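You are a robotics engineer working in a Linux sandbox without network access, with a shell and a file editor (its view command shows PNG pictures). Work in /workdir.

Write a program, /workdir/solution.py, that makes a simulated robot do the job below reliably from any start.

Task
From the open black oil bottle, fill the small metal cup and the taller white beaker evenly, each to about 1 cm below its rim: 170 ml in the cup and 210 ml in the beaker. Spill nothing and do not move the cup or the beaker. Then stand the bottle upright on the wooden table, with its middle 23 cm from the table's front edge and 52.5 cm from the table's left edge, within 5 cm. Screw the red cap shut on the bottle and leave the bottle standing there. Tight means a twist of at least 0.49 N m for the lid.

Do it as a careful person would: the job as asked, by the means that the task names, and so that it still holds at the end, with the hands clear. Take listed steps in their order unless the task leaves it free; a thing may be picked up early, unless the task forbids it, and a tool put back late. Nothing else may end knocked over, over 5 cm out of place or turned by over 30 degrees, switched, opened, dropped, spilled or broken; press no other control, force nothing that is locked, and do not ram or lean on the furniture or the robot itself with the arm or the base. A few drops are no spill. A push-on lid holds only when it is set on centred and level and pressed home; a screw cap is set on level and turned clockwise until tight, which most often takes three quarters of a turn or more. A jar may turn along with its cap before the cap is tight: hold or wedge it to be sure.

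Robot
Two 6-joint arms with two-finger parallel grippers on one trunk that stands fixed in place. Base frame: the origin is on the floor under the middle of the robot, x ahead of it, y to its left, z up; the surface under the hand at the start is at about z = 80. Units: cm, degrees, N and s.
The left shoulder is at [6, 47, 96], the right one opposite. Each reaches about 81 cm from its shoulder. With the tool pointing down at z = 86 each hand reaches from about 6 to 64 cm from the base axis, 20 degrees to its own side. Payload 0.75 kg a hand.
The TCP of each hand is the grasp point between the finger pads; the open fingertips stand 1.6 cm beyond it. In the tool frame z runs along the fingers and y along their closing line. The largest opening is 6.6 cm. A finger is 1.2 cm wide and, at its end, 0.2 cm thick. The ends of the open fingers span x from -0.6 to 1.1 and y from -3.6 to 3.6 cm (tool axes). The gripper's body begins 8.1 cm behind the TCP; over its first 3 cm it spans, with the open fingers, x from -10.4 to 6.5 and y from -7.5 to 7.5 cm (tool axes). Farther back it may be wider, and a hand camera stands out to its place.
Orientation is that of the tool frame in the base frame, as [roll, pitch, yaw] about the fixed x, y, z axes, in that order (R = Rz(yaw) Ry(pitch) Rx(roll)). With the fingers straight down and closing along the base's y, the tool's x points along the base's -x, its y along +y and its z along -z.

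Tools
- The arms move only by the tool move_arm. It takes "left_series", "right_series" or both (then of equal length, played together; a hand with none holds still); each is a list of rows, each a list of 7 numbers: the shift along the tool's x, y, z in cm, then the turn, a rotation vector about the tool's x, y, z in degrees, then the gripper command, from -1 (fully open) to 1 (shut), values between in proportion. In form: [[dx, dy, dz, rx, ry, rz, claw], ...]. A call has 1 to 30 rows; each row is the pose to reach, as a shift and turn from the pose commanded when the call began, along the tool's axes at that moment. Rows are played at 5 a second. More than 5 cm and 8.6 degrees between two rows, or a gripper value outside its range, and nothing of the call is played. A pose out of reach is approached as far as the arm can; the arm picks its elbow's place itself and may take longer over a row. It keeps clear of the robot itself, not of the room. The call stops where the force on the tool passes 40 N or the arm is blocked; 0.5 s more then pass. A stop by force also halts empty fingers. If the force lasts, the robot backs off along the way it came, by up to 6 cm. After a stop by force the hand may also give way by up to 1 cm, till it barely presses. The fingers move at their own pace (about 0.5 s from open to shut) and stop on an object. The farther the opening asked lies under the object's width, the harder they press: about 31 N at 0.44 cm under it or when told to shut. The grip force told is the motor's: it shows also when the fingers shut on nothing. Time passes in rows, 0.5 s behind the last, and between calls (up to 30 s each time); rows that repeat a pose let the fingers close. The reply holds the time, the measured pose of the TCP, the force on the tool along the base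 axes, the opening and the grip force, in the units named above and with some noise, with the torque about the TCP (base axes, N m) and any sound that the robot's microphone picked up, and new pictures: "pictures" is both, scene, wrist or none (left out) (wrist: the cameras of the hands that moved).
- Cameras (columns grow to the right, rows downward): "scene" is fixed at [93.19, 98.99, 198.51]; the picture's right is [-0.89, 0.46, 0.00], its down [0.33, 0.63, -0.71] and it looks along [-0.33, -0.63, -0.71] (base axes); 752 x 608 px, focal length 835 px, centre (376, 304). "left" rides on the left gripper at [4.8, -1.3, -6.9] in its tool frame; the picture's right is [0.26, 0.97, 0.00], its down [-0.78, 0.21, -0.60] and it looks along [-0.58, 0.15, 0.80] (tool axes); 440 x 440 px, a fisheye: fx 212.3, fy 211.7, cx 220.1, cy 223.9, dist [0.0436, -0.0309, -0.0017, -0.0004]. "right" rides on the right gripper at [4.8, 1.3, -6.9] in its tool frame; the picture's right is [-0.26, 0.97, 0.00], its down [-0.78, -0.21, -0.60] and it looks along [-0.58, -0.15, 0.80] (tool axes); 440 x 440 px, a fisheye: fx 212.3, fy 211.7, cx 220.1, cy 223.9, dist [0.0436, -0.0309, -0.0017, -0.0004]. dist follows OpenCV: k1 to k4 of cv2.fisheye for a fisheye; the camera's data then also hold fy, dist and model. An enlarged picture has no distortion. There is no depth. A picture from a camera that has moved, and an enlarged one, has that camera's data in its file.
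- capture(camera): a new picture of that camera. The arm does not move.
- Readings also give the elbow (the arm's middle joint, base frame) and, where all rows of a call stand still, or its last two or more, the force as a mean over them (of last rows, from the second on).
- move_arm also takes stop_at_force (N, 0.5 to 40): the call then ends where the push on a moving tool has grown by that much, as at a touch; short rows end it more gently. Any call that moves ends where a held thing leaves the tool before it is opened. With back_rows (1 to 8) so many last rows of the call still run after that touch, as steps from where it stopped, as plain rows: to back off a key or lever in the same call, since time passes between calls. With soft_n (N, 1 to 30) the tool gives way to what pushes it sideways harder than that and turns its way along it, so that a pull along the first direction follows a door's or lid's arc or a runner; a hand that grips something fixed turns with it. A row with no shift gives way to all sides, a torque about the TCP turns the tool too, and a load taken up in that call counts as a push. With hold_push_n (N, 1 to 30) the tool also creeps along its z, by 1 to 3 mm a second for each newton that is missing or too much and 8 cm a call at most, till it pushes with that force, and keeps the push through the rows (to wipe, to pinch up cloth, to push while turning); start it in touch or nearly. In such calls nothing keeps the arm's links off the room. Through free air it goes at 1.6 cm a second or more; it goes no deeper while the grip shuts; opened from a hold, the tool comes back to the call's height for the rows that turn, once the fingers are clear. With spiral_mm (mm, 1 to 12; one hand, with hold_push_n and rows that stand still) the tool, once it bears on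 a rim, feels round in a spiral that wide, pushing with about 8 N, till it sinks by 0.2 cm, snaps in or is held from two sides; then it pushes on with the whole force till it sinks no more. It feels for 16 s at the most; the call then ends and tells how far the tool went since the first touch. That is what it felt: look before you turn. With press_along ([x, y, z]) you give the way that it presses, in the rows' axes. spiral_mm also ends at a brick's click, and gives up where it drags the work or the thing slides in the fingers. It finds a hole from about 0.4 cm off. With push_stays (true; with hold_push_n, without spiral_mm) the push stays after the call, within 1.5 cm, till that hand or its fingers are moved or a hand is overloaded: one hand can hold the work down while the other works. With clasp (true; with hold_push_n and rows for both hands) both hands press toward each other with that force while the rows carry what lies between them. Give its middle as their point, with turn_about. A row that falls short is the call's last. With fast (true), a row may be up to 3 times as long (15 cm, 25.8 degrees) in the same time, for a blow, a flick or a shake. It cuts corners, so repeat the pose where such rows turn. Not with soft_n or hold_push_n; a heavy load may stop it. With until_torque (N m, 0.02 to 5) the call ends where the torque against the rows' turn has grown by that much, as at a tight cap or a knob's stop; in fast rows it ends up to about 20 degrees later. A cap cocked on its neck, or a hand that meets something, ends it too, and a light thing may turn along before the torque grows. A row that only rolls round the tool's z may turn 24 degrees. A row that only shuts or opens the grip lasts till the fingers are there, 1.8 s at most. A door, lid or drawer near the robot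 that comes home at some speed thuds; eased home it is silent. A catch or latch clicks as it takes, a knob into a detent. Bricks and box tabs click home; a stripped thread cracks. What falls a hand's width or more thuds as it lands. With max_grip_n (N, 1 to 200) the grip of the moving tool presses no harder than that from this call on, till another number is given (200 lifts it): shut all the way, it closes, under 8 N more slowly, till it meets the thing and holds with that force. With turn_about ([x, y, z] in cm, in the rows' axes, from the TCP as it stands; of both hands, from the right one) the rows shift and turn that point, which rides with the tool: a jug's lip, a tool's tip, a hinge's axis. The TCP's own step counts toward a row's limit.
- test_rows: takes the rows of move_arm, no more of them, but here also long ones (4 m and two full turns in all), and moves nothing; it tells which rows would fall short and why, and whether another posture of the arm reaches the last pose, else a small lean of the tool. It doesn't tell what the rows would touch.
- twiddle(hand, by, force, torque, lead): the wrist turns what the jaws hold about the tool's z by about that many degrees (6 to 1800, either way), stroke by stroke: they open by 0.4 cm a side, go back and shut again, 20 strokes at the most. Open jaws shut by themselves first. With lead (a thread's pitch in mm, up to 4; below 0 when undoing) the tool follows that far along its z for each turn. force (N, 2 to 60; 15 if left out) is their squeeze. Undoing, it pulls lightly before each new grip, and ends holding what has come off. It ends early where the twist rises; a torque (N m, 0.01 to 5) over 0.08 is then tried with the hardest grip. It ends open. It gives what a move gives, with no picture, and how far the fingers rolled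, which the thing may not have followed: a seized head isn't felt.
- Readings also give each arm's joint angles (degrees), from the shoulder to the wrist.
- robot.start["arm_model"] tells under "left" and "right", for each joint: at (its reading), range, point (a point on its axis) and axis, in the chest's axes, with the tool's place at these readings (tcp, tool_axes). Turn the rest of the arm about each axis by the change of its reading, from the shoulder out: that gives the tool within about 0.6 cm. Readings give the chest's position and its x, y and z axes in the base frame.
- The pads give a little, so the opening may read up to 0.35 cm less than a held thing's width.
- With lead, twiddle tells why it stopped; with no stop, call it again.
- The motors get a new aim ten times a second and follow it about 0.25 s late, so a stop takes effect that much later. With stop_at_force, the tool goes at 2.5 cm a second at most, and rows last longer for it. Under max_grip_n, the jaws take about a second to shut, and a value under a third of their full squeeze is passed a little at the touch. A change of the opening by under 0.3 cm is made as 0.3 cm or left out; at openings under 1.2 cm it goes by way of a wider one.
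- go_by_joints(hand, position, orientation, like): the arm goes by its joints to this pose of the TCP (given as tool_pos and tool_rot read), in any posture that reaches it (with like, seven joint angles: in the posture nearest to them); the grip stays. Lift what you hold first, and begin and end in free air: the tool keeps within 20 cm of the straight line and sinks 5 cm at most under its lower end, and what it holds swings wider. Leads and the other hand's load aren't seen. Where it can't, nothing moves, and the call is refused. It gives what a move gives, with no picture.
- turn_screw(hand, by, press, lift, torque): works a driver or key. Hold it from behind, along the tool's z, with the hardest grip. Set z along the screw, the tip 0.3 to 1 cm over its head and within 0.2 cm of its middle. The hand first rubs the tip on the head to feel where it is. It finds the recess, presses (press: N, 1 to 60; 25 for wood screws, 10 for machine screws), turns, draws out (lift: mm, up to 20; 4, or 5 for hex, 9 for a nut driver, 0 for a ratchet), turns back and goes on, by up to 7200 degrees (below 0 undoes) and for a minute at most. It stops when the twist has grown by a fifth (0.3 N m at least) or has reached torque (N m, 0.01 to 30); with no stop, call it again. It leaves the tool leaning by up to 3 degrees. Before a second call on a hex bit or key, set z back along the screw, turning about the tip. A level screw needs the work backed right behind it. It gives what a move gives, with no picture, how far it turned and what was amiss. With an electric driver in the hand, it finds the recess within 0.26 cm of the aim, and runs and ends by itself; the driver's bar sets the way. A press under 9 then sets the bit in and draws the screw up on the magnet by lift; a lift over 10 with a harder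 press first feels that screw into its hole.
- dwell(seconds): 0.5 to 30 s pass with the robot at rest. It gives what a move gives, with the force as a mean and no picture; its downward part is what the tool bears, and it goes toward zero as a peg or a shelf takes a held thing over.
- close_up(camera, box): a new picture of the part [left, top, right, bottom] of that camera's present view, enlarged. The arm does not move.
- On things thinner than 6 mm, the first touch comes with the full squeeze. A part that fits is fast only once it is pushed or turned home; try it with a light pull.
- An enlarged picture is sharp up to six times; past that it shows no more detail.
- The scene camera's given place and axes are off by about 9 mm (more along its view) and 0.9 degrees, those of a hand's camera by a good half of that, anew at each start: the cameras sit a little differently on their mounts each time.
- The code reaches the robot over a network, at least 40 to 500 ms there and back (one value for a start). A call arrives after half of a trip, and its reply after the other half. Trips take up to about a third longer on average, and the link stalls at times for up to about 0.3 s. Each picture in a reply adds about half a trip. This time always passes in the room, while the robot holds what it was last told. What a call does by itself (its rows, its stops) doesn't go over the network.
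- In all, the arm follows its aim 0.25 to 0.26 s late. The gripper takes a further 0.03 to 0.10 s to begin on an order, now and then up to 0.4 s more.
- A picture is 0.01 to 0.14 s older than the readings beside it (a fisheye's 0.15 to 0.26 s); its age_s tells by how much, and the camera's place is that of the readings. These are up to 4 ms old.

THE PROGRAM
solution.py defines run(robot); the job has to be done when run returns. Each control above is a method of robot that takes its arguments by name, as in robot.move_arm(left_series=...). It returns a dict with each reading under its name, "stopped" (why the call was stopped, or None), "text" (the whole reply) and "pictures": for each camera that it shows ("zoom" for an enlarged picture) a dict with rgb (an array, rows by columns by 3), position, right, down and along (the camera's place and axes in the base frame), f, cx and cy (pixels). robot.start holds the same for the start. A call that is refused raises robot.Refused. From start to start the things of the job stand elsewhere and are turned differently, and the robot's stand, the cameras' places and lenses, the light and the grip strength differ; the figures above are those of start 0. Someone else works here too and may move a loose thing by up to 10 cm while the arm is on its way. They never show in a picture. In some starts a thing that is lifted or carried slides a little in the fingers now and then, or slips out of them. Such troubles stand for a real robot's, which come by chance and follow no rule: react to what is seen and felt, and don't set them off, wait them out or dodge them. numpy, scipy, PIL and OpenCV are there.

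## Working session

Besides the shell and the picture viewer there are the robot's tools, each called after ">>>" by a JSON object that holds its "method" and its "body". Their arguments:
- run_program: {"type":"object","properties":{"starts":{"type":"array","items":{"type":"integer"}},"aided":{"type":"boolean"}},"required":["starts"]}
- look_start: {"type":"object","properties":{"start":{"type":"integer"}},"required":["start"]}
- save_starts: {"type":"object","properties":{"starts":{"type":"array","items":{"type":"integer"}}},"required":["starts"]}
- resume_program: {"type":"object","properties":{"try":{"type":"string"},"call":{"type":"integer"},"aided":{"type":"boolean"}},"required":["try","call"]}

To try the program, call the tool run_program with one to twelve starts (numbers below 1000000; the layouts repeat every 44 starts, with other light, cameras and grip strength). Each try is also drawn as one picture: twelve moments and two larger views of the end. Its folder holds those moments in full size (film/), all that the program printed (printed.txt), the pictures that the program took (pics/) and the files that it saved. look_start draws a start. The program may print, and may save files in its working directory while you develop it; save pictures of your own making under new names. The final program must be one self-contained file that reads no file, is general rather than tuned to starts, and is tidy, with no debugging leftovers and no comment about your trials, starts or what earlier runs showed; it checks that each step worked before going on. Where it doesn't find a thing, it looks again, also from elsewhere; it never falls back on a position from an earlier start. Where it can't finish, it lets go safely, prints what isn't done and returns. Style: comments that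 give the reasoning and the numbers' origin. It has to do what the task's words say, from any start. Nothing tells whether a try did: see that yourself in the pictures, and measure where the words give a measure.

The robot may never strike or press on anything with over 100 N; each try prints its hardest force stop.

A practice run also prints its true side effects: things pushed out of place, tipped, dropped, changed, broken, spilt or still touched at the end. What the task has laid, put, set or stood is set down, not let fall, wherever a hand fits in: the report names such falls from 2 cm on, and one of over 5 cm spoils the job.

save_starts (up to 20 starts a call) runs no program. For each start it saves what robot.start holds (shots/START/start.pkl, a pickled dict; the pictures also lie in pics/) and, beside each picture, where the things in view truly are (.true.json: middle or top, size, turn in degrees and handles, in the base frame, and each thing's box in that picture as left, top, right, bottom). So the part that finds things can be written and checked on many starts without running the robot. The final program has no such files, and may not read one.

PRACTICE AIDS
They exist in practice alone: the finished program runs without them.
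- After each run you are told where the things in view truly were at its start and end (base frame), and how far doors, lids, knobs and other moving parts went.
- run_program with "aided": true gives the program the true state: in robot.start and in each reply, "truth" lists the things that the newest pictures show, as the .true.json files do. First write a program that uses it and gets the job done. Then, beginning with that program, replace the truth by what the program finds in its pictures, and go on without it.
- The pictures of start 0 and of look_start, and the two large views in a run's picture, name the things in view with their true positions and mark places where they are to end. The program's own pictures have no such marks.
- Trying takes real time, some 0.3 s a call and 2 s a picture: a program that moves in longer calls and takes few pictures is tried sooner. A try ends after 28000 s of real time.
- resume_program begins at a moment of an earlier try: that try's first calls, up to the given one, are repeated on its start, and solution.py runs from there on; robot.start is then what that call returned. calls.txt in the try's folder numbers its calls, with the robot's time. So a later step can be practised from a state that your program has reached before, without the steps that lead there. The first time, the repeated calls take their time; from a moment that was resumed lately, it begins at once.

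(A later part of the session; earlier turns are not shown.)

```bash
cd /workdir && cat src/l_work.py src/z_run.py exp/common.py
```

```text
# ---------------------------------------------------------------------------------------------
# Going, looking, taking and setting down
# ---------------------------------------------------------------------------------------------

def attempt(step, *arguments, tries=6):
    """Does a step, anew after each setback. A step plans from whatever state it finds."""
    for _ in range(tries):
        try:
            return step(*arguments)
        except Setback as setback:
            why = setback
            log('SETBACK', step.__name__, why)  #DBG
    raise Unfinished(str(why))


def watch(scene, view=None):
    if moved := scene.update(view):
        raise Setback(f"the {moved[0].name} is not where it was")


def go_along(hand, path, **options):
    if stopped := hand.drive(path, **options):
        raise Setback(f"the {hand.side} arm stopped: {stopped}")


def travel(scene, hand, postures):
    """Goes to the first of the postures to which there is a way, and returns its number. Things
    may be moved meanwhile, so it looks after each leg, and legs are short near the things."""
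    space = Space(scene, hand, hand.opening, hand.held and (hand.held, hand.grasp))
    for number, goal in enumerate(postures):
        if way := space.route(hand.joints, goal):
            break
    else:
        raise Setback(f"the {hand.side} arm finds no way")
    log('travel', hand.side, number, len(way), goal.round())  #DBG
    hand.touching = False
    while way:
        tools = np.array([hand.kin.chain(q)[2][:3, 3] for q in [hand.joints] + way])
        length = np.cumsum(np.linalg.norm(np.diff(tools, axis=0), axis=1))
        near = np.array([space.nearest_thing(q) for q in way]) < 10.0
        n = max(1, int(np.argmax(np.append((length > 14.0) & near, True))))
        go_along(hand, way[:n])
        way = way[n:]
        watch(scene)
    return number


def park(scene, hand):
    """Takes a hand, with what it holds, to its own side, where it hides least from the scene camera."""
    rig, options = scene.rig, []
    space = Space(scene, hand, hand.opening, hand.held and (hand.held, hand.grasp))
    sights = np.array([apply(t.T, t.shape.middle) for t in scene.standing()] + [scene.goal + 20.0 * UP]
                      + list(apply(scene.table, grid([-22, 0, 20], [-35, -20, -5, 10], 3.0)).reshape(-1, 3)))
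    for outward in (-20.0, 5.0, 30.0):
        az = outward * np.sign(hand.kin.shoulder[1])
        R = tool_axes(az, 70.0)
        if hand.held:
            R = rot_z(az - azimuth(hand.pose[:3, 2])) @ hand.pose[:3, :3]
        T = pose(R, hand.kin.shoulder + 27.0 * heading(az) + 40.0 * UP + hand.kin.hand * R[:, 2] * [1, 1, 1])
        for (q,), _ in space.paths([T], 2.0):
            seen = in_sight(scene.camera[:3, 3], sights, space.balls(q))
            options.append((seen - abs(outward - 5.0) / 500 - effort(hand.joints, q) / 5000, q))
    postures = [q for _, q in sorted(options, key=lambda o: -o[0])]
    if not postures or effort(hand.joints, postures[0]) > 10.0:
        travel(scene, hand, postures)


def lookouts(scene, hand, target, other=None):
    """(grade, posture) from which a hand's camera has a point in view beyond the fingers."""
    space, found = Space(scene, hand, other=other), []
    for pitch, distance in ((75, 30), (60, 22), (60, 34), (45, 28), (45, 42)):
        for skew in (0, -35, 35, -70, 70):
            R = tool_axes(azimuth(target - hand.kin.shoulder) + skew, pitch)
            found += [(grade - effort(hand.joints, q) / 500, q)
                      for (q,), grade in space.paths([pose(R, target - distance * R[:, 2])], 4.0)]
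    return sorted(found, key=lambda f: -f[0])


def look_at(scene, hand, target):
    """Takes a hand to where it sees a point, and calibrates it there. Returns whether it could."""
    postures = [q for _, q in lookouts(scene, hand, target)[:4]]
    if postures:
        travel(scene, hand, postures)
    return bool(postures) and scene.fix(hand)


def locate(scene, needed):
    """Sees to it that the places of the needed things are known: by the scene camera, then with
    the arms out of its way, then by the hands' cameras from several sides."""
    def lost():
        return [t for t in needed if t.T is None]

    scene.update()
    hands = [h for h in scene.rig.hands[::-1] if not h.touching]
    for hand in hands:
        if lost():
            park(scene, hand)
    spots = apply(scene.table, [[-18, 5, 0], [-15, -25, 0], [10, -20, 0], [8, 8, 0]])
    for hand in hands:
        if lost() and not hand.held:
            for spot in spots:
                if lost() and look_at(scene, hand, spot):
                    scene.update(scene.view(hand))
            park(scene, hand)
    if lost():
        raise Unfinished(f"the {lost()[0].name} is not to be seen standing on the table")


def survey(scene):
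    """Finds the table and the things, and calibrates the arms."""
    rig = scene.rig
    for hand in rig.hands:
        hand.synchronise()
        any(scene.fit_mount(hand) for _ in range(3))
    if not scene.find_table():      # the arms may hide it: draw them up and back
        for hand in rig.hands:
            hand.jump(np.array([0.0, -35.0, 100.0, 0.0, 90.0, 0.0]))
        if not scene.find_table():
            raise Unfinished("the table is not to be seen")
    scene.update()
    for hand in rig.hands:
        spots = (scene.goal + [0, y, 0] for y in (0.0, -15.0, 15.0))
        if not scene.fix(hand) and not any(attempt(look_at, scene, hand, spot) for spot in spots):
            raise Unfinished(f"the {hand.side} hand's camera doesn't make out the table")


def sight(scene, hand, thing):
    """Where a standing thing is by the hand's own camera, which is what counts for that hand."""
    scene.fix(hand)
    view = scene.view(hand)
    if thing.round:
        view = scene.close_view(view, thing, thing.T, 0.6)
    else:
        scene.hide_things(view, thing, thing.T)
    T, seen = scene.fit(view, thing, thing.T, 0.5, 2.5)
    log('sight', thing.name, round(seen.match, 2), round(seen.shown, 2), (T - thing.T)[:2, 3].round(2), round(gap(T, thing.T)[1], 1))  #DBG
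    if seen.match < 0.5 or seen.shown < 0.25 or gap(T, thing.T)[0] > 1.5:
        thing.T = None
        raise Setback(f"the {hand.side} hand doesn't see the {thing.name} where it was")
    return T


def take(scene, hand, thing, ways):
    """Takes a standing thing by the first of the ways (grade, grasp, postures) that can be reached,
    and lifts it 2 cm. Returns the grasp."""
    if hand.claw != OPEN:
        hand.grip(OPEN, 2)
    grasp = ways[travel(scene, hand, [path[-1] for _, _, path in ways])][1]
    T = sight(scene, hand, thing)
    at, entry = T @ grasp.tool, T[:3, :3] @ grasp.entry
    hand.settle(shifted(at, -0.8 * entry))
    watch(scene)
    stopped = hand.move(at, speed=5.0) or hand.settle(at, 0.25)
    st(hand, 'at', thing)  #DBG
    if not stopped:
        hand.grip(SHUT, 4)
    st(hand, 'shut', thing)  #DBG
    if stopped or abs(hand.opening - grasp.width) > 0.45:
        release(hand, entry)
        thing.T = None
        raise Setback(f"the fingers did not close well on the {thing.name}")
    # Closing centres the thing between the pads and squares it to them; the rest stays as it was.
    off = inverse(hand.pose) @ at
    hand.hold(thing, pose(rot_y(vec_of(off[:3, :3])[1]), off[:3, 3] * [1, 0, 1]) @ inverse(grasp.tool))
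    for _ in range(3):
        if hand.pose[2, 3] < at[2, 3] + 1.5:
            hand.move(shifted(at, 2.0 * UP), speed=3.0)
    st(hand, 'lifted', thing)  #DBG
    check_hold(hand)
    return grasp


def check_hold(hand):
    if hand.held and hand.opening < hand.width - 0.6:
        thing = hand.let_go()
        thing.T = None
        raise Setback(f"the {thing.name} slipped out of the fingers")


def release(hand, entry):
    """Opens the hand and draws it back the way it came in."""
    hand.touching = True
    here = hand.pose
    hand.let_go()
    hand.move(shifted(here, -entry), speed=5.0)
    hand.touching = False


def set_down(scene, hand, T):
    """Stands the held thing at T, from a little above it, and opens the hand."""
    thing, above = hand.held, shifted(T @ inverse(hand.grasp), 1.2 * UP)
    hand.move(above, speed=5.0)
    hand.settle(above, 0.3)
    check_hold(hand)
    sunk = hand.lower(above, 4.0, 0.9)
    st(hand, f'down {sunk:.2f}', thing)  #DBG
    if sunk > 3.8:
        raise Setback(f"the {thing.name} doesn't meet the table")
    hand.let_go()
    thing.T = T


def shift_bottle(scene, holds):
    """Sets the bottle where the right hand can take it by one of the holds."""
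    bottle = scene.bottle
    options = handovers(scene, holds)
    if not options:
        raise Unfinished("no hand finds a way to take the bottle")
    grade, hand, grasp, path, B = options[0]
    log('handover', round(grade, 2), hand.side, grasp.hold, B[:2, 3], azimuth(B[:3, 0]))  #DBG
    park(scene, scene.rig.other(hand))
    take(scene, hand, bottle, [(grade, grasp, path)])
    here = hand.pose @ hand.grasp
    tools = [T @ inverse(hand.grasp) for T in line(here, shifted(B, 2.0 * UP), 1.0, 2.0)]
    if carry := hand.kin.follow(hand.joints, tools):
        hand.drive(carry, speed=6.0, spin=20.0)
    check_hold(hand)
    here = hand.pose @ hand.grasp
    B = pose(rot_z(azimuth(here[:3, 0])), [*here[:2, 3], TABLE_Z])
    set_down(scene, hand, B)
    release(hand, B[:3, :3] @ grasp.entry)
    if hand is scene.rig.left:
        park(scene, hand)
    bottle.T = None


def hold_bottle(scene, vessels):
    """Gets the bottle into the right hand, by a hold that serves for these vessels and for standing it."""
    hand, bottle = scene.rig.right, scene.bottle
    check_hold(hand)
    for shifts in range(4):
        if hand.held:
            return
        locate(scene, [bottle, scene.cup, scene.beaker])
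        grades = {hold: hold_grade(scene, hold, vessels) for hold in BODY_HOLDS}
        holds = [hold for hold in BODY_HOLDS if grades[hold] > max(-2.0, max(grades.values()) - 0.2)]
        if not holds:
            raise Unfinished("the right arm can't reach to pour or to stand the bottle")
        ways = reachable(scene, hand, bottle, bottle.T, body_grasps(holds), other=NOBODY)
        ways = sorted((way for way in ways if way[0] > (-1.0 if shifts > 1 else 0.2)),
                      key=lambda way: -grades[way[1].hold] - 0.5 * way[0])
        log('holds', grades, [(round(w[0], 2), w[1].hold) for w in ways])  #DBG
        if ways:
            park(scene, scene.rig.left)
            take(scene, hand, bottle, ways[:4])
        else:
            locate(scene, scene.things)
            shift_bottle(scene, holds)
    if not hand.held:
        raise Unfinished("the right hand finds no way to take the bottle")
def run(robot):
    scene = Scene(Rig(robot))
    rig = scene.rig
    dbg_begin(scene)  #DBG
    try:
        survey(scene)
        report(scene)  #DBG
        attempt(fill, scene, scene.cup, 170.0, [scene.beaker])
        save(scene, 'cup')  #DBG
        attempt(fill, scene, scene.beaker, 210.0, [])
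        save(scene, 'beaker')  #DBG
        attempt(stand_bottle, scene)
        save(scene, 'stood')  #DBG
        attempt(close_bottle, scene)
        hand = rig.right
        release(hand, 10.0 * unit(hand.pose[:3, 2] * [1, 1, 0]) - UP)
        measure(scene)  #DBG
        log('DONE', rig.last['time'])  #DBG
    except Unfinished as why:
        print(f"Not done: {why}.")
        log('UNFINISHED', why)  #DBG
import pickle,time,base64,zlib
LOG=open('log.txt','w')
np.set_printoptions(suppress=True, linewidth=200, legacy='1.25')
DBG={}
NAMES={'bottle':'bottle','cup':'cup','beaker':'beaker','cap':'lid'}
def log(*a):
    rig=DBG.get('rig')
    print(f"[{CALLS[0]} {rig.last['time'] if rig else 0:.0f}]",*a,file=LOG,flush=True)
def truth(rig, name):
    return rig.__dict__.get('known', {}).get(name)
def tpos(rig, name):
    t = truth(rig, name)
    return None if t is None else np.array(t.get('centre', t.get('top')))
def frame_off(sc):
    tt=truth(sc.rig,'table')
    return sc.table[:3,3]-tt['top'] if tt and sc.table is not None else np.zeros(3)
def st(h,tag,thing=None):
    rig=h.rig
    b=truth(rig,NAMES[thing.name]) if thing else {}
    log(tag,h.side[0],'tcp',h.pose[:3,3].round(2),'op',h.opening,h.reading('grasp_force'),*[v for k,v in (b or {}).items() if k not in('name','size','box','foot_top_z')], rig.last['stopped'] or '')
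def report(sc):
    rig=sc.rig; off=frame_off(sc); log('off',off.round(2),'cam',sc.camera[:3,3].round(),[h.errors.round(1) for h in rig.hands])
    for t in sc.things:
        p=tpos(rig,NAMES[t.name])
        log(t.name,None if t.T is None else t.place[:2].round(2),None if p is None or t.T is None else (t.place-off-p)[:2].round(2), '' if t.round or t.T is None or p is None else round(wrap(azimuth(t.T[:3,0])-truth(rig,'bottle')['yaw'],180),1))
def lip_error(sc,pour):
    h=sc.rig.right; lip=apply(h.pose@h.grasp,[0,1.55*pour.side,NECK_TOP]); b=truth(sc.rig,'bottle')
    return f"{(rot_z(-pour.way)@(lip-pour.vessel.top)).round(1)} {b and b.get('tilt')}"
WALLS=open('walls.pkl','wb')
def dump(*a):
    pickle.dump((CALLS[0],)+tuple(x.astype(np.float16) if isinstance(x,np.ndarray) and x.dtype==np.float32 else x for x in a),WALLS);WALLS.flush()
CALLS=[0]
_call=Rig.call
def _counted(self,name,**a):
    r=_call(self,name,**a); CALLS[0]+=1
    known=self.__dict__.setdefault('known',{})
    for t in r.get('truth') or []:
        for n in ('bottle','cup','beaker','lid','wooden table'):
            if n in t['name'] and t['name'].split()[-1]==n.split()[-1]:
                n=n.split()[-1]; old=known.get(n); known[n]=t
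                sc=DBG.get('scene'); held=[NAMES[h.held.name] for h in self.hands if h.held]
                if old and 'centre' in t and n not in held and not old.get('held') and np.linalg.norm(np.subtract(t['centre'],old['centre']))>0.6: log('   TRUTH moved',n,old['centre'],t['centre'],t.get('yaw'),t.get('tilt'),[h.pose[:3,3].round() for h in self.hands])
                t['held']=n in held
    extra=[x for x in r['text'].split('\n') if x and 'joints allow' not in x and 'stops so far' not in x and x!=r.get('stopped') and not x.startswith(('left_','right_','time','chest','left joints','truth','picture','Picture'))] if name not in('capture','close_up') else []
    if extra or r.get('stopped'): log('   TEXT',name,r.get('stopped'),[e[:200] for e in extra])
    return r
Rig.call=_counted
def dbg_begin(sc):
    DBG['rig']=sc.rig;DBG['scene']=sc
def save(sc,tag,**extra):
    rig=sc.rig; rig.call('dwell',seconds=0.5)
    light=lambda d:{k:v for k,v in d.items() if k!='pictures'}
    start=light(rig.robot.start); start['pictures']={s:{**rig.robot.start['pictures'][s],'rgb':np.zeros((8,8,3),np.uint8)} for s in('left','right')}
    d=dict(start=start,last=light(rig.last),call=CALLS[0],scene={k:v for k,v in sc.__dict__.items() if not isinstance(v,(Rig,Thing)) and k!='things'},things=[{k:t.__dict__[k] for k in('T','dry','weight')} for t in sc.things],extra=extra,known=rig.__dict__.get('known',{}),
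      hands=[{k:(v.name if k=='held' and v else v) for k,v in h.__dict__.items() if k not in('rig','kin','nominal')} for h in rig.hands])
    open(f'ck_{tag}_{CALLS[0]}.txt','w').write("CHECKPOINT="+repr(base64.b64encode(zlib.compress(pickle.dumps(d))))+"\n"); log('saved',tag,CALLS[0])
def restore(robot):
    d=pickle.loads(zlib.decompress(base64.b64decode(CHECKPOINT)))
    class Old: start=d['start']
    rig=Rig(Old); rig.last=d['last']; rig.known=d['known']; CALLS[0]=d['call']
    class Proxy:
        start=d['start']
        def __getattr__(s,n): return getattr(robot,n)
    rig.robot=Proxy(); sc=Scene(rig); sc.__dict__.update(d['scene'])
    for t,T in zip(sc.things,d['things']): t.__dict__.update(T)
    for h,s in zip(rig.hands,d['hands']):
        h.__dict__.update(s); h.kin=h.nominal.moved(h.errors[:6],h.errors[6:]); h.held=getattr(sc,s['held']) if s['held'] else None
    dbg_begin(sc)
    return sc

def measure(sc):
    out=[]
    for v in (sc.cup,sc.beaker):
        view=sc.close_view(sc.view(),v,v.T)
        cam=Node(view.T,(0,0,0,0.15,0.15,0.15)); s=Sight(view,cam,v.shape,Node(v.T),0.03); search([s],[cam],2,(9,5,5,3,3,2),300); refine([s],[cam])
        z,c,seen=far_wall(view,v); dump('wall',v.name,'scene',z,c,seen); l=oil_level(z,c,seen,v.dry.get('scene',0.8))
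        out.append(f'{v.name} depth {v.shape.height-l:.2f} V {volume_at(v,l):.0f} (match {s.match:.2f} seen {seen[10:60].mean():.2f})')
    log('MEASURE',*out); print(*out)

MOVES=open('moves.txt','w')
def trace(h,part):
    q=h.read_joints; c=h.nominal.follow(q,part[-1:])
    print(CALLS[0],h.side[0],len(part),'q',q.round(1),'cmd-q',c and (c[0]-q).round(1),'F',h.reading('wrist_force'),'M',h.reading('torque'),'op',h.opening,'STOP' if h.rig.last['stopped'] else '',file=MOVES,flush=True)
```

```bash
cd /workdir && cat src/m_pour.py src/n_cap.py
```

```text
# ---------------------------------------------------------------------------------------------
# Pouring
# ---------------------------------------------------------------------------------------------

# The inside of each vessel: height of its floor, and radius at the floor and at the rim.
INSIDES = {"cup": (0.15, 2.67, 3.15), "beaker": (0.3, 2.85, 3.19)}
OIL_DENSITY = 0.00087   # kg per ml


def inner_radius(vessel, z):
    floor, low, high = INSIDES[vessel.name]
    return low + (high - low) * (z - floor) / (vessel.shape.height - floor)


def volume_at(vessel, z):
    floor, low, _ = INSIDES[vessel.name]
    r = inner_radius(vessel, z)
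    return math.pi * (z - floor) * (low * low + low * r + r * r) / 3


def far_wall(view, vessel):
    """The inner wall that faces the camera, unrolled: the rows' heights from the rim down, the
    colours, and which of them are in view."""
    eye, height = view.T[:3, 3] - vessel.place, vessel.shape.height
    z = np.arange(height - 0.2, 0.6, -0.03)
    around = np.array([heading(azimuth(-eye) + a) for a in range(-72, 73, 3)])
    points = inner_radius(vessel, z)[:, None, None] * around + z[:, None, None] * UP
    at_rim = points + (eye - points) * ((height - z) / (eye[2] - z))[:, None, None]
    uv = view.project(points + vessel.place)
    seen = view.usable(uv) & (np.linalg.norm(at_rim[..., :2], axis=2) < inner_radius(vessel, height) - 0.15)
    return z, sample(cv2.GaussianBlur(view.pixels, (0, 0), 0.8), uv), seen


def blueness(colours):
    return (colours[..., 2] + 2) / (colours[..., :2].mean(2) + 2)


def oil_level(z, colours, seen, dry):
    """The height of the oil on an unrolled wall, or 0 while none shows. dry is the dry wall's share
    of blue. Oil takes the blue out, but at rest only fully from 0.6 cm under its edge. So the colour
    tells roughly where the level is, and the drop in brightness there (some 40 %) exactly."""
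    wet = (2 * ramp(blueness(colours) / dry, 0.86, 0.66) - 1) * seen
    # The level parts the wall best into dry above and wet below; the stream wets only a strip.
    below = np.cumsum(wet.sum(1)[::-1])[::-1]
    if below.max() < 40:
        return 0.0
    rough = z[below.argmax()]
    drop = -ndimage.gaussian_filter1d(np.log(colours.mean(2) + 2), 2.0, axis=0, order=1, mode="nearest")
    whole = ndimage.minimum_filter1d(seen, 7, axis=0, mode="nearest")
    rows = [i for i in range(len(z)) if -0.2 < z[i] - rough < 0.9 and whole[i].sum() > 4]
    return z[max(rows, key=lambda i: np.median(drop[i, whole[i]]))] if rows else rough


class Gauge:
    """Watches a pour through the scene camera or the left hand's: the vessel, the bottle above
    it and the level, all in one enlarged picture."""

    def __init__(self, scene, vessel, hand):
        self.scene, self.vessel = scene, vessel
        self.whole = scene.view(hand)
        self.turn = 1.0 if hand else 0.15   # how far the camera may point otherwise than thought

    def read(self):
        """Returns the volume in the vessel (0 while none shows), and corrects the hand's grasp."""
        scene, vessel, hand = self.scene, self.vessel, self.scene.rig.right
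        check_hold(hand)
        bottle = hand.pose @ hand.grasp
        shoulder = apply(bottle, box_ring(14.0, 5.8, 2.75, 1.9, 2))
        view = scene.rig.zoom(self.whole, np.concatenate([vessel.corners(), shoulder]), 0.05)
        scene.hide_arms(view, vessel.top, loads=False)
        bare = view.copy()
        scene.hide_things(view, vessel, vessel.T)
        hide_shape(view, BOTTLE, bottle, 5)
        # The camera is turned to fit the vessel, so that bottle and vessel are right to each other.
        camera = Node(view.T, (0, 0, 0) + (self.turn,) * 3)
        sight = Sight(view, camera, vessel.shape, Node(vessel.T), 0.03)
        search([sight], [camera], 2, (9, 5, 5, 3, 3, 2), 300)
        refine([sight], [camera])
        if sight.match < 0.45 or sight.shown < 0.25:
            vessel.T = None
            raise Setback(f"the {vessel.name} is not to be seen under the bottle")
        bare.T = view.T
        scene.track(hand, bare, 0.7)
        hide_shape(view, BOTTLE, hand.pose @ hand.grasp, 4)
        z, colours, seen = far_wall(view, vessel)
        dump('wall', vessel.name, view.camera, z, colours, seen)  #DBG
        if seen[(z > z[0] - 2.0) & (z < z[0] - 0.5)].sum(1).min() < 7:
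            raise Setback(f"the inside of the {vessel.name} is hidden")
        dry = vessel.dry.setdefault(view.camera, np.median(blueness(colours)[:20][seen[:20]]))
        level = oil_level(z, colours, seen, dry)
        DBG['g'] = f'v {sight.match:.2f} {sight.shown:.2f} b {DBG.get("track")} depth {vessel.shape.height - level:.2f}'  #DBG
        return volume_at(vessel, level) if level else 0.0


def tilt_to(hand, pour, start, end, spin):
    """Turns the bottle about its lip from one tilt to another."""
    tilts = np.linspace(start, end, 2 + int(abs(end - start) / 2.5))[1:]
    bottles = [pour.bottle(t, np.interp(t, Pour.TILTS, pour.heights)) for t in tilts]
    path = hand.kin.follow(hand.joints, [B @ inverse(hand.grasp) for B in bottles])
    return hand.drive(path or [pour.posture(t) for t in tilts], spin=spin)


def approach(scene, vessel):
    """Brings the upright bottle over a vessel. Returns the pour and the gauge that watches it."""
    rig = scene.rig
    options = pours(scene, vessel, rig.right.grasp, NOBODY)
    plain = [pour for _, pour, seen in options if seen >= 0.45][:8]
    log('pours', vessel.name, [(round(g, 2), p.way, p.side, round(s, 2), round(p.heights[17], 1)) for g, p, s in options[:6]])  #DBG
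    if plain:
        park(scene, rig.left)
        pour = plain[travel(scene, rig.right, [pour.path[0] for pour in plain])]
        return pour, Gauge(scene, vessel, None)
    # The arm or the bottle would hide the level from the scene camera: the left hand looks on.
    space = Space(scene, rig.right, BODY_WIDTH, (scene.bottle, rig.right.grasp))
    for _, pour, _ in options[:8]:
        swept = np.concatenate([space.balls(q) for q in pour.path[::3]])
        posts = [(grade + 2.0 * seen, q) for grade, q in lookouts(scene, rig.left, vessel.top, swept)
                 if (seen := pour.seen_from((rig.left.kin.chain(q)[2] @ rig.left.mount)[:3, 3], space, NOBODY)) >= 0.45]
        if posts:
            travel(scene, rig.right, [pour.path[0]])
            travel(scene, rig.left, [q for _, q in sorted(posts, key=lambda p: -p[0])[:4]])
            scene.fix(rig.left)
            return pour, Gauge(scene, vessel, rig.left)
    raise Unfinished(f"there is no way to pour into the {vessel.name} and see its level")


# Measured by pouring with a steady tilt: each degree brings some 38 ml more above the lip, and
# E ml above the lip run out at E * E / 770 ml/s.
ML_PER_DEGREE, OUTFLOW = 38.0, 770.0


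def run_in(scene, pour, gauge, tilt, volume):
    """Tilts on from a tilt at which nothing flows, until the vessel is about to hold volume.
    Yields each tilt before going there."""
    hand, history = scene.rig.right, []
    while tilt < Pour.TILTS[-1]:
        now = gauge.read()
        history.append((scene.rig.last["time"], now))
        shown = [h for h in history[-3:] if h[1] > 0]
        cycle = history[-1][0] - history[-2][0] if len(history) > 1 else 2.5
        flow = max(0.0, np.polyfit(*zip(*shown), 1)[0]) if len(shown) > 1 else 0.0
        log(f'  tilt {tilt:.2f}/{angle_between((hand.pose @ hand.grasp)[:3, 2], UP):.2f} V {now:.0f} Q {flow:.1f}', DBG['g'], lip_error(scene, pour))  #DBG
        # What is on its way, and what runs until the bottle is back, makes some 1.5 s of flow.
        if now + flow * (1.5 + 0.5 * cycle) >= volume - 1.0:
            return
        step = 0.2 * cycle      # while nothing shows: the flow then never passes 8 ml/s
        if len(shown) > 1:
            wanted = np.clip((volume - now) / (4.0 + 2.0 * cycle), 1.5, 6.0)
            more = math.sqrt(wanted * OUTFLOW) - math.sqrt(flow * OUTFLOW)
            step = np.clip((0.5 * more + flow * cycle) / ML_PER_DEGREE, -0.5, step)
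        yield tilt + step
        tilt += step
    raise Unfinished("the bottle is empty")


def fill(scene, vessel, volume, later):
    """Fills a vessel to within 6 ml of a volume; later are the vessels still to come."""
    hand = scene.rig.right
    hold_bottle(scene, [vessel] + later)
    locate(scene, [scene.cup, scene.beaker])
    pour, gauge = approach(scene, vessel)
    tilt = 0.0

    def turn(to, spin):
        nonlocal tilt
        stopped = tilt_to(hand, pour, tilt, to, spin)
        tilt = to
        if stopped:
            raise Setback(f"the right arm stopped: {stopped}")

    try:
        # The grasp is checked twice while it is still safe to do so.
        for safe in (scene.dry_tilt - 25.0, scene.dry_tilt - 4.0):
            turn(safe, 18.0)
            gauge.read()
        for _ in range(4):
            turn(scene.dry_tilt, 8.0)
            for to in run_in(scene, pour, gauge, tilt, volume):
                turn(to, 8.0)
            scene.dry_tilt = tilt - 3.0
            turn(tilt - 7.0, 25.0)
            scene.rig.call("dwell", seconds=2.5)    # the stream ends, the last drops fall
            now = gauge.read()
            log('settled', vessel.name, round(now, 1), DBG['g'])  #DBG
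            if now > volume - 6.0:
                break
        hand.load -= OIL_DENSITY * now
    finally:
        if hand.held:
            tilt_to(hand, pour, tilt, 0.0, 20.0)
    if abs(now - volume) > 15.0:
        print(f"The {vessel.name} holds about {now:.0f} ml instead of {volume:.0f}.")
# ---------------------------------------------------------------------------------------------
# Standing the bottle and screwing the cap on
# ---------------------------------------------------------------------------------------------

def fetch_cap(scene):
    """Gets the cap into the left hand, at a pitch with which it can then be screwed on."""
    rig, cap = scene.rig, scene.cap
    check_hold(rig.left)
    if rig.left.held:
        return
    locate(scene, [cap])
    ways = {pitch: reachable(scene, rig.left, cap, cap.T, cap_grasps(pitch), other=NOBODY)
            for pitch in CAP_PITCHES}
    pitches = sorted((p for p in CAP_PITCHES if ways[p]), key=lambda p: ways[p][0][0] < 0.3)
    if rig.right.touching:      # the bottle stands already
        pitches = [p for p in pitches if len(best_stroke(scene, scene.neck, p, rig.right.balls())) > 4]
    else:
        pitches = [stand.pitch for _, stand in stands(scene, rig.right.grasp, pitches)]
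    if not pitches:
        raise Unfinished("the left hand can't both take the cap and screw it on")
    ways = reachable(scene, rig.left, cap, cap.T, cap_grasps(pitches[0]))
    if not ways or ways[0][0] < 0.3 and not rig.right.touching:
        park(scene, rig.right)
        ways = reachable(scene, rig.left, cap, cap.T, cap_grasps(pitches[0]))
    log('cap', pitches[0], [round(w[0], 2) for w in ways[:4]])  #DBG
    take(scene, rig.left, cap, ways[:6])


def cap_pitch(hand):
    return angle_between(inverse(hand.grasp)[:3, 2], UP) - 90.0


def stand_bottle(scene):
    """Stands the bottle at its goal, with the right hand keeping hold of it. The cap is picked up
    before, while nothing stands in the left hand's way."""
    rig, hand, bottle = scene.rig, scene.rig.right, scene.bottle
    hold_bottle(scene, [])
    fetch_cap(scene)
    park(scene, rig.left)
    options = [stand for _, stand in stands(scene, hand.grasp, [cap_pitch(rig.left)])[:6]]
    if not options:
        raise Unfinished("there is no way to stand the bottle and reach its neck")
    stand = options[travel(scene, hand, [stand.path[0] for stand in options])]
    log('stand', (stand.T[:3, 3] - scene.goal).round(1), azimuth(stand.T[:3, 0]))  #DBG
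    go_along(hand, between(hand.joints, stand.path[1]), speed=8.0)
    watch(scene)
    view = scene.rig.zoom(scene.view(), bottle.corners(hand.pose @ hand.grasp), 0.1)
    scene.hide_arms(view, stand.T[:3, 3], loads=False)
    scene.track(hand, view)
    log('track', DBG['track'])  #DBG
    set_down(scene, hand, stand.T)
    # Let go, it stands flat on its bottom; taken again, it stays so.
    hand.grip(SHUT, 4)
    st(hand, 'regrip', bottle)  #DBG
    if abs(hand.opening - BODY_WIDTH) > 0.45:
        release(hand, stand.T[:3, :3] @ inverse(hand.grasp)[:3, 2] * [9, 9, 0])
        bottle.T = None
        raise Setback("the bottle is not between the fingers")
    hand.held, hand.grasp = bottle, inverse(hand.pose) @ stand.T


def sight_mouth(scene):
    """The middle of the bottle's mouth by the left hand's camera, which in the same picture also
    corrects how the cap lies in the fingers."""
    rig, hand = scene.rig, scene.rig.left
    mouth = pose(None, scene.neck + BOTTLE.height * UP)
    whole = scene.view(hand)
    points = np.concatenate([scene.cap.corners(hand.pose @ hand.grasp), apply(mouth, circle(0.0, 2.6, 8))])
    view = rig.zoom(whole, points, 0.1)
    hide_fingers(view, hand.pose, hand.opening)
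    scene.track(hand, view)
    hide_shape(view, CAP, hand.pose @ hand.grasp, 4)
    node = Node(mouth, (0.6, 0.6, 0.4, 0.5, 0.5, 0))
    seen = Sight(view, Node(view.T), MOUTH, node, 0.01)
    search([seen], [node], 3, (9, 9, 5, 5, 3, 3, 2, 2), 800)
    refine([seen], [node])
    log('mouth', round(seen.match, 2), round(seen.shown, 2), (node.T - mouth)[:3, 3].round(2), 'cap', DBG['track'])  #DBG
    if seen.match < 0.5 or seen.shown < 0.5:
        raise Setback("the left hand doesn't see the bottle's mouth")
    return node.T[:3, 3]


def seat_cap(scene, stroke):
    """Sets the cap level on the neck, at the start of the stroke."""
    hand = scene.rig.left
    start = hand.kin.chain(stroke[0])[2]

    def level_cap(point):
        """The hand's pose with the cap level and the middle of its lower edge at a point."""
        tool = inverse(hand.grasp)
        return pose(rot_z(azimuth(start[:3, 2]) - azimuth(tool[:3, 2])), point) @ tool

    above = hand.kin.follow(stroke[0], line(start, level_cap(scene.neck + (NECK_TOP + 2.5) * UP)))
    travel(scene, hand, above[-1:] if above else [])
    scene.fix(hand)
    # The cap drops on from 0.2 cm off at most; where it misses, the places around are tried.
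    for miss in [np.zeros(3)] + [0.25 * heading(a) for a in (0, 120, 240, 60, 180, 300)]:
        check_hold(hand)
        for _ in range(3):
            over = level_cap(sight_mouth(scene) + miss + (NECK_TOP - BOTTLE.height + 0.8) * UP)
            d, a = gap(hand.pose, over)
            hand.settle(over, 0.08, 4)
            if d < 1.0 and a < 3.0:
                break
        st(hand, 'over', scene.cap)  #DBG
        sunk = hand.lower(over, 2.8, 0.6)
        st(hand, f'sunk {sunk:.2f}', scene.cap)  #DBG
        if sunk > 0.8 + 0.65 * (NECK_TOP - SEATED):
            return
        hand.move(over, speed=3.0)
        hand.touching = False
    raise Setback("the cap doesn't go onto the neck")


def screw_cap(scene, stroke):
    """Turns the seated cap clockwise, stroke by stroke, until it is tight."""
    hand, holder = scene.rig.left, scene.rig.right
    span, total, strained = 7.5 * (len(stroke) - 1), 0.0, 0.0
    axis, start = (hand.pose @ hand.grasp)[:3, 3], hand.pose

    def turn(a, b, down, spin):
        angles = np.linspace(a, b, 2 + int(abs(b - a) / 2.5))[1:]
        poses = [shifted(turned(start, -angle * UP, axis), -down * UP) for angle in angles]
        path = hand.kin.follow(hand.joints, poses)
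        if path is None:
            raise Setback("the left arm can't follow the cap round")
        go_along(hand, path, spin=spin)

    while total < 900.0:
        free = holder.reading("torque")[2]
        steps = np.linspace(0.0, span, 1 + math.ceil(span / 15.0))
        for a, b in zip(steps, steps[1:]):
            turn(a, b, 0.7, 20.0)
            total += b - a
            twist = free - holder.reading("torque")[2]
            strained = max(0.0, strained + (b - a) * (1 if twist > 0.35 else -1 if a else 0))
            DBG.setdefault('tw', []).append(f'{total:.0f}:{twist:.2f}/{hand.reading("torque")[2]}')  #DBG
            if twist > 0.9 or strained >= 55.0:
                st(hand, ' '.join(DBG.pop('tw')), scene.cap)  #DBG
                return total
        st(hand, ' '.join(DBG.pop('tw')), scene.cap)  #DBG
        hand.grip(-0.8, 2)
        turn(span, 0.0, 0.1, 35.0)
        hand.settle(start, 0.15)
        hand.grip(SHUT, 3)
        if abs(hand.opening - CAP_WIDTH) > 0.45:
            raise Setback("the cap is not between the fingers")
        start[2, 3] = min(start[2, 3], max(hand.pose[2, 3], start[2, 3] - 0.1))
    raise Setback("the cap turns without getting tight")


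def close_bottle(scene):
    rig = scene.rig
    fetch_cap(scene)
    stroke = best_stroke(scene, scene.neck, cap_pitch(rig.left), body_balls(rig.right.kin, rig.right.joints, BODY_WIDTH))
    log('stroke', len(stroke), cap_pitch(rig.left))  #DBG
    if len(stroke) < 4:
        raise Unfinished("the left hand has no room to turn the cap")
    seat_cap(scene, stroke)
    screw_cap(scene, stroke)
    release(rig.left, 3.0 * rig.left.pose[:3, 2] - 3.0 * UP)
```

```bash
cd /workdir && cat src/f_things.py src/h_find.py src/i_scene.py
```

```text
# ---------------------------------------------------------------------------------------------
# The things of the job. Their measures were taken from enlarged pictures from many sides.
# ---------------------------------------------------------------------------------------------

TABLE_Z = 80.0
TABLE_DEPTH, TABLE_WIDTH = 60.0, 105.0
TABLE = Slab(TABLE_DEPTH - 0.3, TABLE_WIDTH - 0.35, 3.95, WOOD)     # its edges are rounded
CUP = Shape([circle(0.0, 2.78), circle(7.5, 3.28)], COLOUR, rim=3.15)
BEAKER = Shape([circle(0.0, 3.0), circle(9.0, 3.39)], COLOUR, rim=3.19)
CAP = Shape([circle(0.0, 1.96), circle(1.8, 1.93), circle(2.15, 1.84)], REDNESS)
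BOTTLE = Shape([box_ring(*row) for row in (
    (0.0, 5.2, 2.15, 1.4), (0.3, 5.65, 2.65, 2.0), (1.0, 5.83, 2.72, 1.8), (15.0, 5.8, 2.75, 1.95),
    (15.7, 5.5, 2.66, 2.0), (16.4, 4.9, 2.2, 1.35), (17.1, 4.16, 1.95, 1.3), (17.8, 3.4, 2.1, 1.5),
    (18.5, 2.7, 2.25, 1.95), (19.1, 2.1, 2.05, 1.9), (19.6, 1.67, 1.67, 1.67),
    (21.04, 1.67, 1.67, 1.67))], GREY)

MOUTH = Shape([circle(-0.02, 1.66), circle(0.0, 1.66)], GREY)      # the bottle's black opening

# The neck ends 1.25 cm above its dark wall: there the cap bears, and there the oil begins to fall.
NECK_TOP = 22.3
BOTTLE_BOXES = np.array([[5.83, 2.75, 15.7], [4.9, 2.4, 17.2], [3.4, 2.2, 19.2], [1.7, 1.7, NECK_TOP]])
BOTTLE_BALLS = np.array(
    [[x, 0, z, 2.85] for x in (-3, 0, 3) for z in (2.9, 5.9, 8.9, 11.9, 14.2)]
    + [[0, 0, 17.0, 2.4], [0, 0, 19.2, 1.8]]
    + [[*p, 0.0] for p in (*circle(NECK_TOP, 1.67, 8), *box_ring(0.0, 5.6, 2.55, 1.8, 2))])
CAP_BALLS = np.array([[*p, 0.0] for p in circle(0.0, 1.96, 8)] + [[0, 0, 1.1, 1.1]])

# One finger as the hand's camera sees it (tool axes, y from its pad): the two corners of the tip,
# and points far back on the inner and the outer ridge.
FINGER = np.array([[0.86, 0.05, 1.71], [-0.13, 0.0, 1.57], [-2.71, 0.72, -5.64], [2.13, 2.93, -4.68]])
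# The bulge of its root, which hides more of the picture.
FINGER_ROOT = np.array([[x, y, z] for x, z in ((1.9, -3.6), (2.8, -4.6), (2.9, -6.0), (2.0, -8.5),
                                                (-2.7, -6.3), (-2.2, -8.5)) for y in (0.7, 3.0)])


def finger_edges(opening):
    edges = []
    for side in (1, -1):
        a, b, c, d = (FINGER + [0, opening / 2, 0]) * [1, side, 1]
        inner = (a + b + c + d) / 4
        edges += [(a, b, inner), (b, c, inner), (a, d, inner)]
    return Segments(edges, GREY)


def hide_solid(view, points, grow=3):
    """Marks what a convex solid (base-frame corners) covers in a picture."""
    i, j = np.triu_indices(len(points), 1)
    t = np.linspace(0.0, 1.0, 7)[:, None, None]
    cloud = (points[i] * (1 - t) + points[j] * t).reshape(-1, 3)
    ahead = unit(cloud - view.T[:3, 3]) @ view.T[:3, 2] > 0.2
    if ahead.sum() > 2:
        hull = cv2.convexHull(np.clip(view.project(cloud[ahead]), -3000, 3000).astype(np.int32))
        cv2.fillConvexPoly(view.hidden, hull, 1)
        cv2.polylines(view.hidden, [hull], True, 1, 2 * grow + 1)
        view.maps.clear()


def hide_shape(view, shape, T, grow=2):
    for rings in zip(shape.rings, shape.rings[1:]):
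        points = apply(T, np.concatenate(rings))
        if (unit(points - view.T[:3, 3]) @ view.T[:3, 2]).max() > 0.3:
            hull = cv2.convexHull(np.clip(view.project(points), -3000, 3000).astype(np.int32))
            cv2.fillConvexPoly(view.hidden, hull, 1)
            cv2.polylines(view.hidden, [hull], True, 1, 2 * grow + 1)
    view.maps.clear()


def hide_fingers(view, tool, opening):
    for side in (1, -1):
        for part in (np.concatenate([FINGER, FINGER[3:] * [1, 0.25, 1]]), FINGER_ROOT):
            hide_solid(view, apply(tool, (part + [0, opening / 2, 0]) * [1, side, 1]))


# ---------------------------------------------------------------------------------------------
# Finding the table and the things on it
# ---------------------------------------------------------------------------------------------

def hide_balls(view, balls, grow=0.0):
    """Marks what balls (base frame) cover in a picture."""
    ring = circle(0.0, 1.0, 16)
    for ball in balls:
        to = ball[:3] - view.T[:3, 3]
        if to @ view.T[:3, 2] > ball[3] + grow:
            side = unit(np.cross(to, [0.01, 0.02, 1.0]))
            rim = ball[:3] + (ball[3] + grow) * ring @ np.array([side, np.cross(unit(to), side), to])
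            cv2.fillConvexPoly(view.hidden, np.clip(view.project(rim), -3000, 3000).astype(np.int32), 1)
    view.maps.clear()


def grid(xs, ys, z):
    return np.stack(np.meshgrid(xs, ys, [z], indexing="ij"), -1)[:, :, 0]


def ramp(x, zero, one):
    return np.clip((x - zero) / (one - zero), 0.0, 1.0)


def rough_table(view):
    """The table's pose, by laying its rectangle over the orange of the picture seen from above."""
    xs, ys = np.arange(0.0, 120.0), np.arange(-110.0, 110.0)
    uv = view.project(grid(xs, ys, TABLE_Z))
    r, _, b = np.moveaxis(sample(cv2.GaussianBlur(view.pixels, (0, 0), 1.5), uv), 2, 0)
    # Wood has less than 0.55 as much blue as red; floor, robot and wall have 0.7 or more.
    wood = ((2 * ramp(b / (r + 1), 0.72, 0.58) * ramp(r, 40, 70) - 1) * view.usable(uv)).astype(np.float32)
    border = 5
    mask = np.pad(np.ones((int(TABLE_DEPTH), int(TABLE_WIDTH)), np.float32), border, constant_values=-1)
    score = cv2.matchTemplate(wood, mask, cv2.TM_CCORR)
    i, j = np.unravel_index(score.argmax(), score.shape)
    if score[i, j] < 0.2 * TABLE_DEPTH * TABLE_WIDTH:
        return None
    return pose(None, [xs[i] + (mask.shape[0] - 1) / 2, ys[j] + (mask.shape[1] - 1) / 2, TABLE_Z])


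def wood_colour(view, table):
    uv = view.project(apply(table, grid(np.linspace(-27, 27, 28), np.linspace(-50, 50, 50), 0.0)))
    colours = sample(view.pixels, uv)[view.usable(uv)]
    return np.median(colours, 0) if len(colours) else np.median(view.pixels, (0, 1))


# How much a colour, as a share of the wood's in each channel, looks like each thing. Anything
# grey has well over the wood's share of blue; the cap has about half its share of green.
def looks_black(c):
    return ramp(c[..., 2] / c[..., 0], 1.1, 1.35) * (0.4 + 0.6 * ramp(c[..., 0], 0.55, 0.35))


def looks_grey(c):
    return ramp(c[..., 2] / c[..., 0], 1.03, 1.25) * ramp(c[..., 0], 0.15, 0.35)


def looks_red(c):
    return ramp(c[..., 1] / c[..., 0], 0.9, 0.7)


class Thing:
    """A thing of the job. T is its pose as last seen (origin under its middle), or None."""

    def __init__(self, name, shape, looks, boxes=None, balls=None, weight=0.0):
        self.name, self.shape, self.looks = name, shape, looks
        self.round = boxes is None
        self.boxes = boxes              # as an obstacle: (half length, half width, height) each
        self.balls, self.weight = balls, weight     # as a load
        self.T = None
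        self.dry = {}                   # a vessel's inner colour while empty, by camera

    @property
    def place(self):
        return self.T[:3, 3]

    @property
    def top(self):
        return apply(self.T, [0.0, 0.0, self.shape.height])

    def standing(self, T, shift, turn=0.0):
        """A node for it standing on the table near T."""
        return Node(T, (shift, shift, 0, 0, 0, 0 if self.round else turn))

    def distance(self, points, T):
        p = (points - T[:3, 3]) @ T[:3, :3]
        if self.round:
            out = np.hypot(p[:, 0], p[:, 1]) - self.shape.high[0]
            return np.hypot(np.maximum(out, 0), np.maximum(p[:, 2] - self.shape.height, 0))
        return np.linalg.norm(np.maximum(np.abs(p)[:, None] - self.boxes, 0), axis=2).min(1)

    def corners(self, T=None):
        """Few points whose hull is nearly the thing."""
        rings = [r[::len(r) // 8] for r in self.shape.rings]
        return apply(self.T if T is None else T, np.concatenate(rings if self.round else rings[2::3]))


def candidates(view, thing, table, near=None, reach=0.0):
    """Poses on the table where outline and colour speak for the thing, best first, with scores."""
    colours = (cv2.GaussianBlur(view.pixels, (0, 0), 1.0) + 3) / (wood_colour(view, table) + 3)
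    likeness = np.where(view.hidden, 0.3, thing.looks(colours)).astype(np.float32)
    shape, found, step = thing.shape, [], 0.6
    tile = grid(np.arange(-7.2, 7.3, step), np.arange(-7.2, 7.3, step), 0.0).reshape(-1, 1, 3)
    for middle in apply(table, grid(np.arange(-22.5, 23, 15), np.arange(-45, 46, 15), 0.0)).reshape(-1, 3):
        if near is not None and np.abs(middle - near)[:2].max() > reach + 7.5:
            continue
        ppcm = view.f[0] / np.linalg.norm(middle - view.T[:3, 3])
        inside = shape.middle + np.outer(np.linspace(-0.4, 0.45, 8), UP * shape.height)
        colour = sample(likeness, view.project(middle + tile + inside)).mean(1)
        spots = middle + tile[colour > 0.25]
        for yaw in [0.0] if thing.round else np.arange(0.0, 180.0, 10.0):
            if not len(spots):
                break
            T = pose(rot_z(yaw), middle)
            points, outward = shape.outline(apply(inverse(T), view.T[:3, 3]), 48)
            normal = unit(view.project(apply(T, points + 0.01 * outward)) - view.project(apply(T, points)))
            uv = view.project(spots + points @ T[:3, :3].T)
            score = edge_score(view, shape.channels, uv, normal, 1, max(2, round(step * ppcm)))
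            score += 0.4 * colour[colour > 0.25]
            found += [(score[k], pose(T[:3, :3], spots[k, 0])) for k in np.argsort(-score)[:40:4]]
    best = []
    for score, T in sorted(found, key=lambda f: -f[0]):
        if near is None or np.linalg.norm(T[:2, 3] - near[:2]) <= reach:
            if all(gap(T, other)[0] > 4.0 for _, other in best):
                best.append((score, T))
        if len(best) == 3:
            break
    return best


class Scene:
    """What is known of the table and its things. Its frame is the base frame as the scene camera
    sees it, which is a centimetre or two off; the arms are calibrated to that same frame."""

    def __init__(self, rig):
        self.rig = rig
        self.camera = self.table = None
        self.bottle = Thing("bottle", BOTTLE, looks_black, BOTTLE_BOXES, BOTTLE_BALLS, 0.6)
        self.cup = Thing("cup", CUP, looks_grey)
        self.beaker = Thing("beaker", BEAKER, looks_grey)
        self.cap = Thing("cap", CAP, looks_red, balls=CAP_BALLS)
        self.things = [self.bottle, self.cup, self.beaker, self.cap]
        self.dry_tilt = 74.0            # up to this tilt nothing runs out of the bottle

    @property
    def neck(self):
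        """The point on the table under the neck of the bottle that the right hand steadies."""
        hand = self.rig.right
        return np.append(apply(hand.pose @ hand.grasp, NECK_TOP * UP)[:2], TABLE_Z)

    @property
    def goal(self):
        """23 cm from the table's front edge and 52.5 cm from its left one."""
        return self.table[:3, 3] + [23.0 - TABLE_DEPTH / 2, TABLE_WIDTH / 2 - 52.5, 0.0]

    def standing(self):
        """The things whose place is known and that no hand holds."""
        return [t for t in self.things if t.T is not None and all(h.held is not t for h in self.rig.hands)]

    def hide_arms(self, view, but=None, loads=True):
        for hand in self.rig.hands:
            if hand.held and loads:
                hide_shape(view, hand.held.shape, hand.pose @ hand.grasp, 3)
            balls = body_balls(hand.kin, hand.joints, hand.opening)
            if hand.side == view.camera:
                hide_fingers(view, hand.pose, hand.opening)
                balls = balls[:7]
            if but is not None:         # only what is nearer than this point can hide it
                eye = view.T[:3, 3]
                balls = balls[np.linalg.norm(balls[:, :3] - eye, axis=1) < np.linalg.norm(but - eye) + 4]
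            hide_balls(view, balls, 0.3 if hand.fixes else 2.0)

    def hide_things(self, view, behind, T):
        """Hides the things that stand between the camera and the thing behind, at pose T."""
        eye = view.T[:3, 3]
        for thing in self.standing():
            nearer = np.linalg.norm((thing.place - eye)[:2]) < np.linalg.norm((T[:3, 3] - eye)[:2])
            if thing is not behind and nearer and gap(thing.T, T)[0] > 3.5:
                hide_shape(view, thing.shape, thing.T)

    def view(self, hand=None):
        """A new picture from the scene camera or a hand's, with the arms marked as hidden."""
        view = self.rig.look(hand.side if hand else "scene")
        if hand:
            view.T = hand.pose @ hand.mount
        elif self.camera is not None:
            view.T = self.camera
        self.hide_arms(view)
        return view

    def find_table(self):
        """Fits the table and the scene camera's pose to the table's edges."""
        view = self.view()
        rough = rough_table(view)
        if rough is None:
            return False
        # The camera is off by 0.9 cm, more along its view, and 0.9 degrees; the table stands square.
        camera = Node(view.given, (0.55, 0.55, 1.4, 0.55, 0.55, 0.55), axes=view.given[:3, :3])
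        table = Node(rough, (2, 2, 0, 0, 0, 0.3))
        sight = Sight(view, camera, TABLE, table, 0.1, 300)
        search([sight], [camera, table])
        refine([sight], [camera, table])
        if sight.match < 0.7 or sight.shown < 0.4:
            return False
        self.camera, self.table = camera.T, table.T
        return True

    def fit(self, view, thing, T, shift=0.6, turn=6.0):
        """Fits a standing thing near T to a picture. Returns its pose and the sight."""
        node = thing.standing(T, shift, turn)
        sight = Sight(view, Node(view.T), thing.shape, node, 0.05 if thing.round else 0.12)
        ppcm = view.f[0] / np.linalg.norm(T[:3, 3] - view.T[:3, 3])
        search([sight], [node], max(1, round(ppcm / 8)), (5, 5, 3, 3, 2), 500)
        refine([sight], [node])
        return node.T, sight

    def close_view(self, view, thing, T, margin=0.25):
        near = self.rig.zoom(view, thing.corners(T), margin)
        self.hide_arms(near, apply(T, thing.shape.middle))
        self.hide_things(near, thing, T)
        return near

    def is_there(self, view, thing):
        """Whether a picture shows the thing where it was last seen; None if too little is in view."""
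        view = view.copy()
        self.hide_things(view, thing, thing.T)
        node = thing.standing(thing.T, 0.15, 1.0)
        sight = Sight(view, Node(view.T), thing.shape, node, 0.05 if thing.round else 0.12)
        refine([sight], [node], (1.5, 1.0, 1.0))
        if sight.shown < 0.4:
            return None
        return sight.match > 0.55 and gap(node.T, thing.T)[0] < 0.5

    def find(self, view, thing):
        """Seeks a thing anywhere on the table and confirms it in an enlarged picture."""
        free = view.copy()
        for other in self.standing():
            if other is not thing:
                hide_shape(free, other.shape, other.T, 1)
        for score, T in candidates(free, thing, self.table):
            if score < 0.6 or any(o is not thing and gap(o.T, T)[0] < 4.0 for o in self.standing()):
                continue
            near = self.close_view(view, thing, T)
            T, sight = self.fit(near, thing, T)
            if sight.match < 0.6 or sight.shown < 0.5:
                continue
            if thing in (self.cup, self.beaker):    # they look alike but for 1.5 cm of height
                twin = self.cup if thing is self.beaker else self.beaker
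                if self.fit(near, twin, T, 1.2)[1].match > sight.match:
                    continue
            thing.T = T
            return True
        return False

    def update(self, view=None):
        """Checks that the standing things are where they were, and seeks those that aren't.
        Returns the things that are no longer where they were."""
        view = view or self.view()
        doubted = {t: t.T for t in self.standing() if self.is_there(view, t) is False}
        for thing in doubted:
            thing.T = None
        for thing in self.things:
            if thing.T is None:
                self.find(view, thing)
        return [t for t, T in doubted.items() if t.T is None or gap(t.T, T)[0] > 0.5
                or abs(wrap(azimuth(t.T[:3, 0]) - azimuth(T[:3, 0]), 180)) > 4.0]

    def track(self, hand, view, steady=0.0):
        """Corrects a hand's grasp by a picture of what it holds. The thing can slide along the pads
        and swing about the closing line; across the pads only the arm's own small error remains."""
        tool, thing = hand.pose, hand.held
        across = 0.05 if hand.side == view.camera else 0.25
        node = Node(tool @ hand.taken, (0.7, across, 0.7, 0, 5.0, 0), apply(inverse(hand.taken), PADS), tool[:3, :3])
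        node.x = hand.slide.copy()
        sight = Sight(view, Node(view.T), thing.shape, node, 0.03 if thing.round else 0.1)
        refine([sight], [node])
        if sight.match < 0.6:
            ppcm = view.f[0] / np.linalg.norm(tool[:3, 3] - view.T[:3, 3])
            search([sight], [node], max(1, round(ppcm / 8)), (9, 9, 5, 5, 3, 3, 2), 800)
            refine([sight], [node])
        DBG['track'] = f'{sight.match:.2f} {sight.shown:.2f} {(node.x * node.spread)[[0, 1, 2, 4]].round(1)}'  #DBG
        if sight.match < 0.45 or sight.shown < 0.15:
            return False
        # Within the scatter of single fits, the estimate is only nudged.
        moved = np.linalg.norm(apply(node.T, thing.shape.height * UP)
                               - apply(tool @ hand.grasp, thing.shape.height * UP))
        node.x = hand.slide + (node.x - hand.slide) * (0.25 if moved < steady else 1.0)
        hand.slide, hand.grasp = node.x, inverse(tool) @ node.T
        return True

    def fit_mount(self, hand):
        """Finds how the hand's camera truly sits (off by some 0.5 cm) from the fingers' edges."""
        view = self.rig.look(hand.side)
        camera = Node(hand.mount, (0.45, 0.35, 0.45, 0.3, 0.3, 0.3))
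        sight = Sight(view, camera, finger_edges(hand.opening), Node(np.eye(4)), 0.02)
        search([sight], [camera], 1, (17, 17, 9, 9, 5, 5, 3, 3, 2, 2))
        refine([sight], [camera])
        if sight.match > 0.6:
            hand.mount = camera.T
        return sight.match > 0.6

    def fix(self, hand):
        """Calibrates an arm by what its camera sees of the table and the things."""
        view = self.view(hand)
        shift, turn = (0.7, 1.2) if hand.fixes else (1.5, 3.0)
        camera = Node(view.T, (shift,) * 3 + (turn,) * 3)
        table = Node(self.table, (0.4, 0.4, 0, 0, 0, 0.2))
        sights = [Sight(view, camera, TABLE, table, 0.1, 200)]
        for thing in self.standing():
            own = view.copy()
            self.hide_things(own, thing, thing.T)
            sights.append(Sight(own, camera, thing.shape, thing.standing(thing.T, 0.15, 1.5),
                                0.05 if thing.round else 0.12, 40 if thing is self.cap else 100))
        nodes = [camera] + [s.thing for s in sights]
        search(sights, nodes, 1, (17, 17, 9, 9, 5, 5, 3, 3, 2, 2)[2 if hand.fixes else 0:])
        covariance = refine(sights, nodes)[:6, :6] * np.outer(camera.spread, camera.spread)
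        seen = [s for s in sights if s.shown > 0.25]
        if len(seen) < 2 or np.mean([s.match for s in seen]) < 0.6:
            return False
        hand.add_fix(camera.T, covariance)
        return True
```

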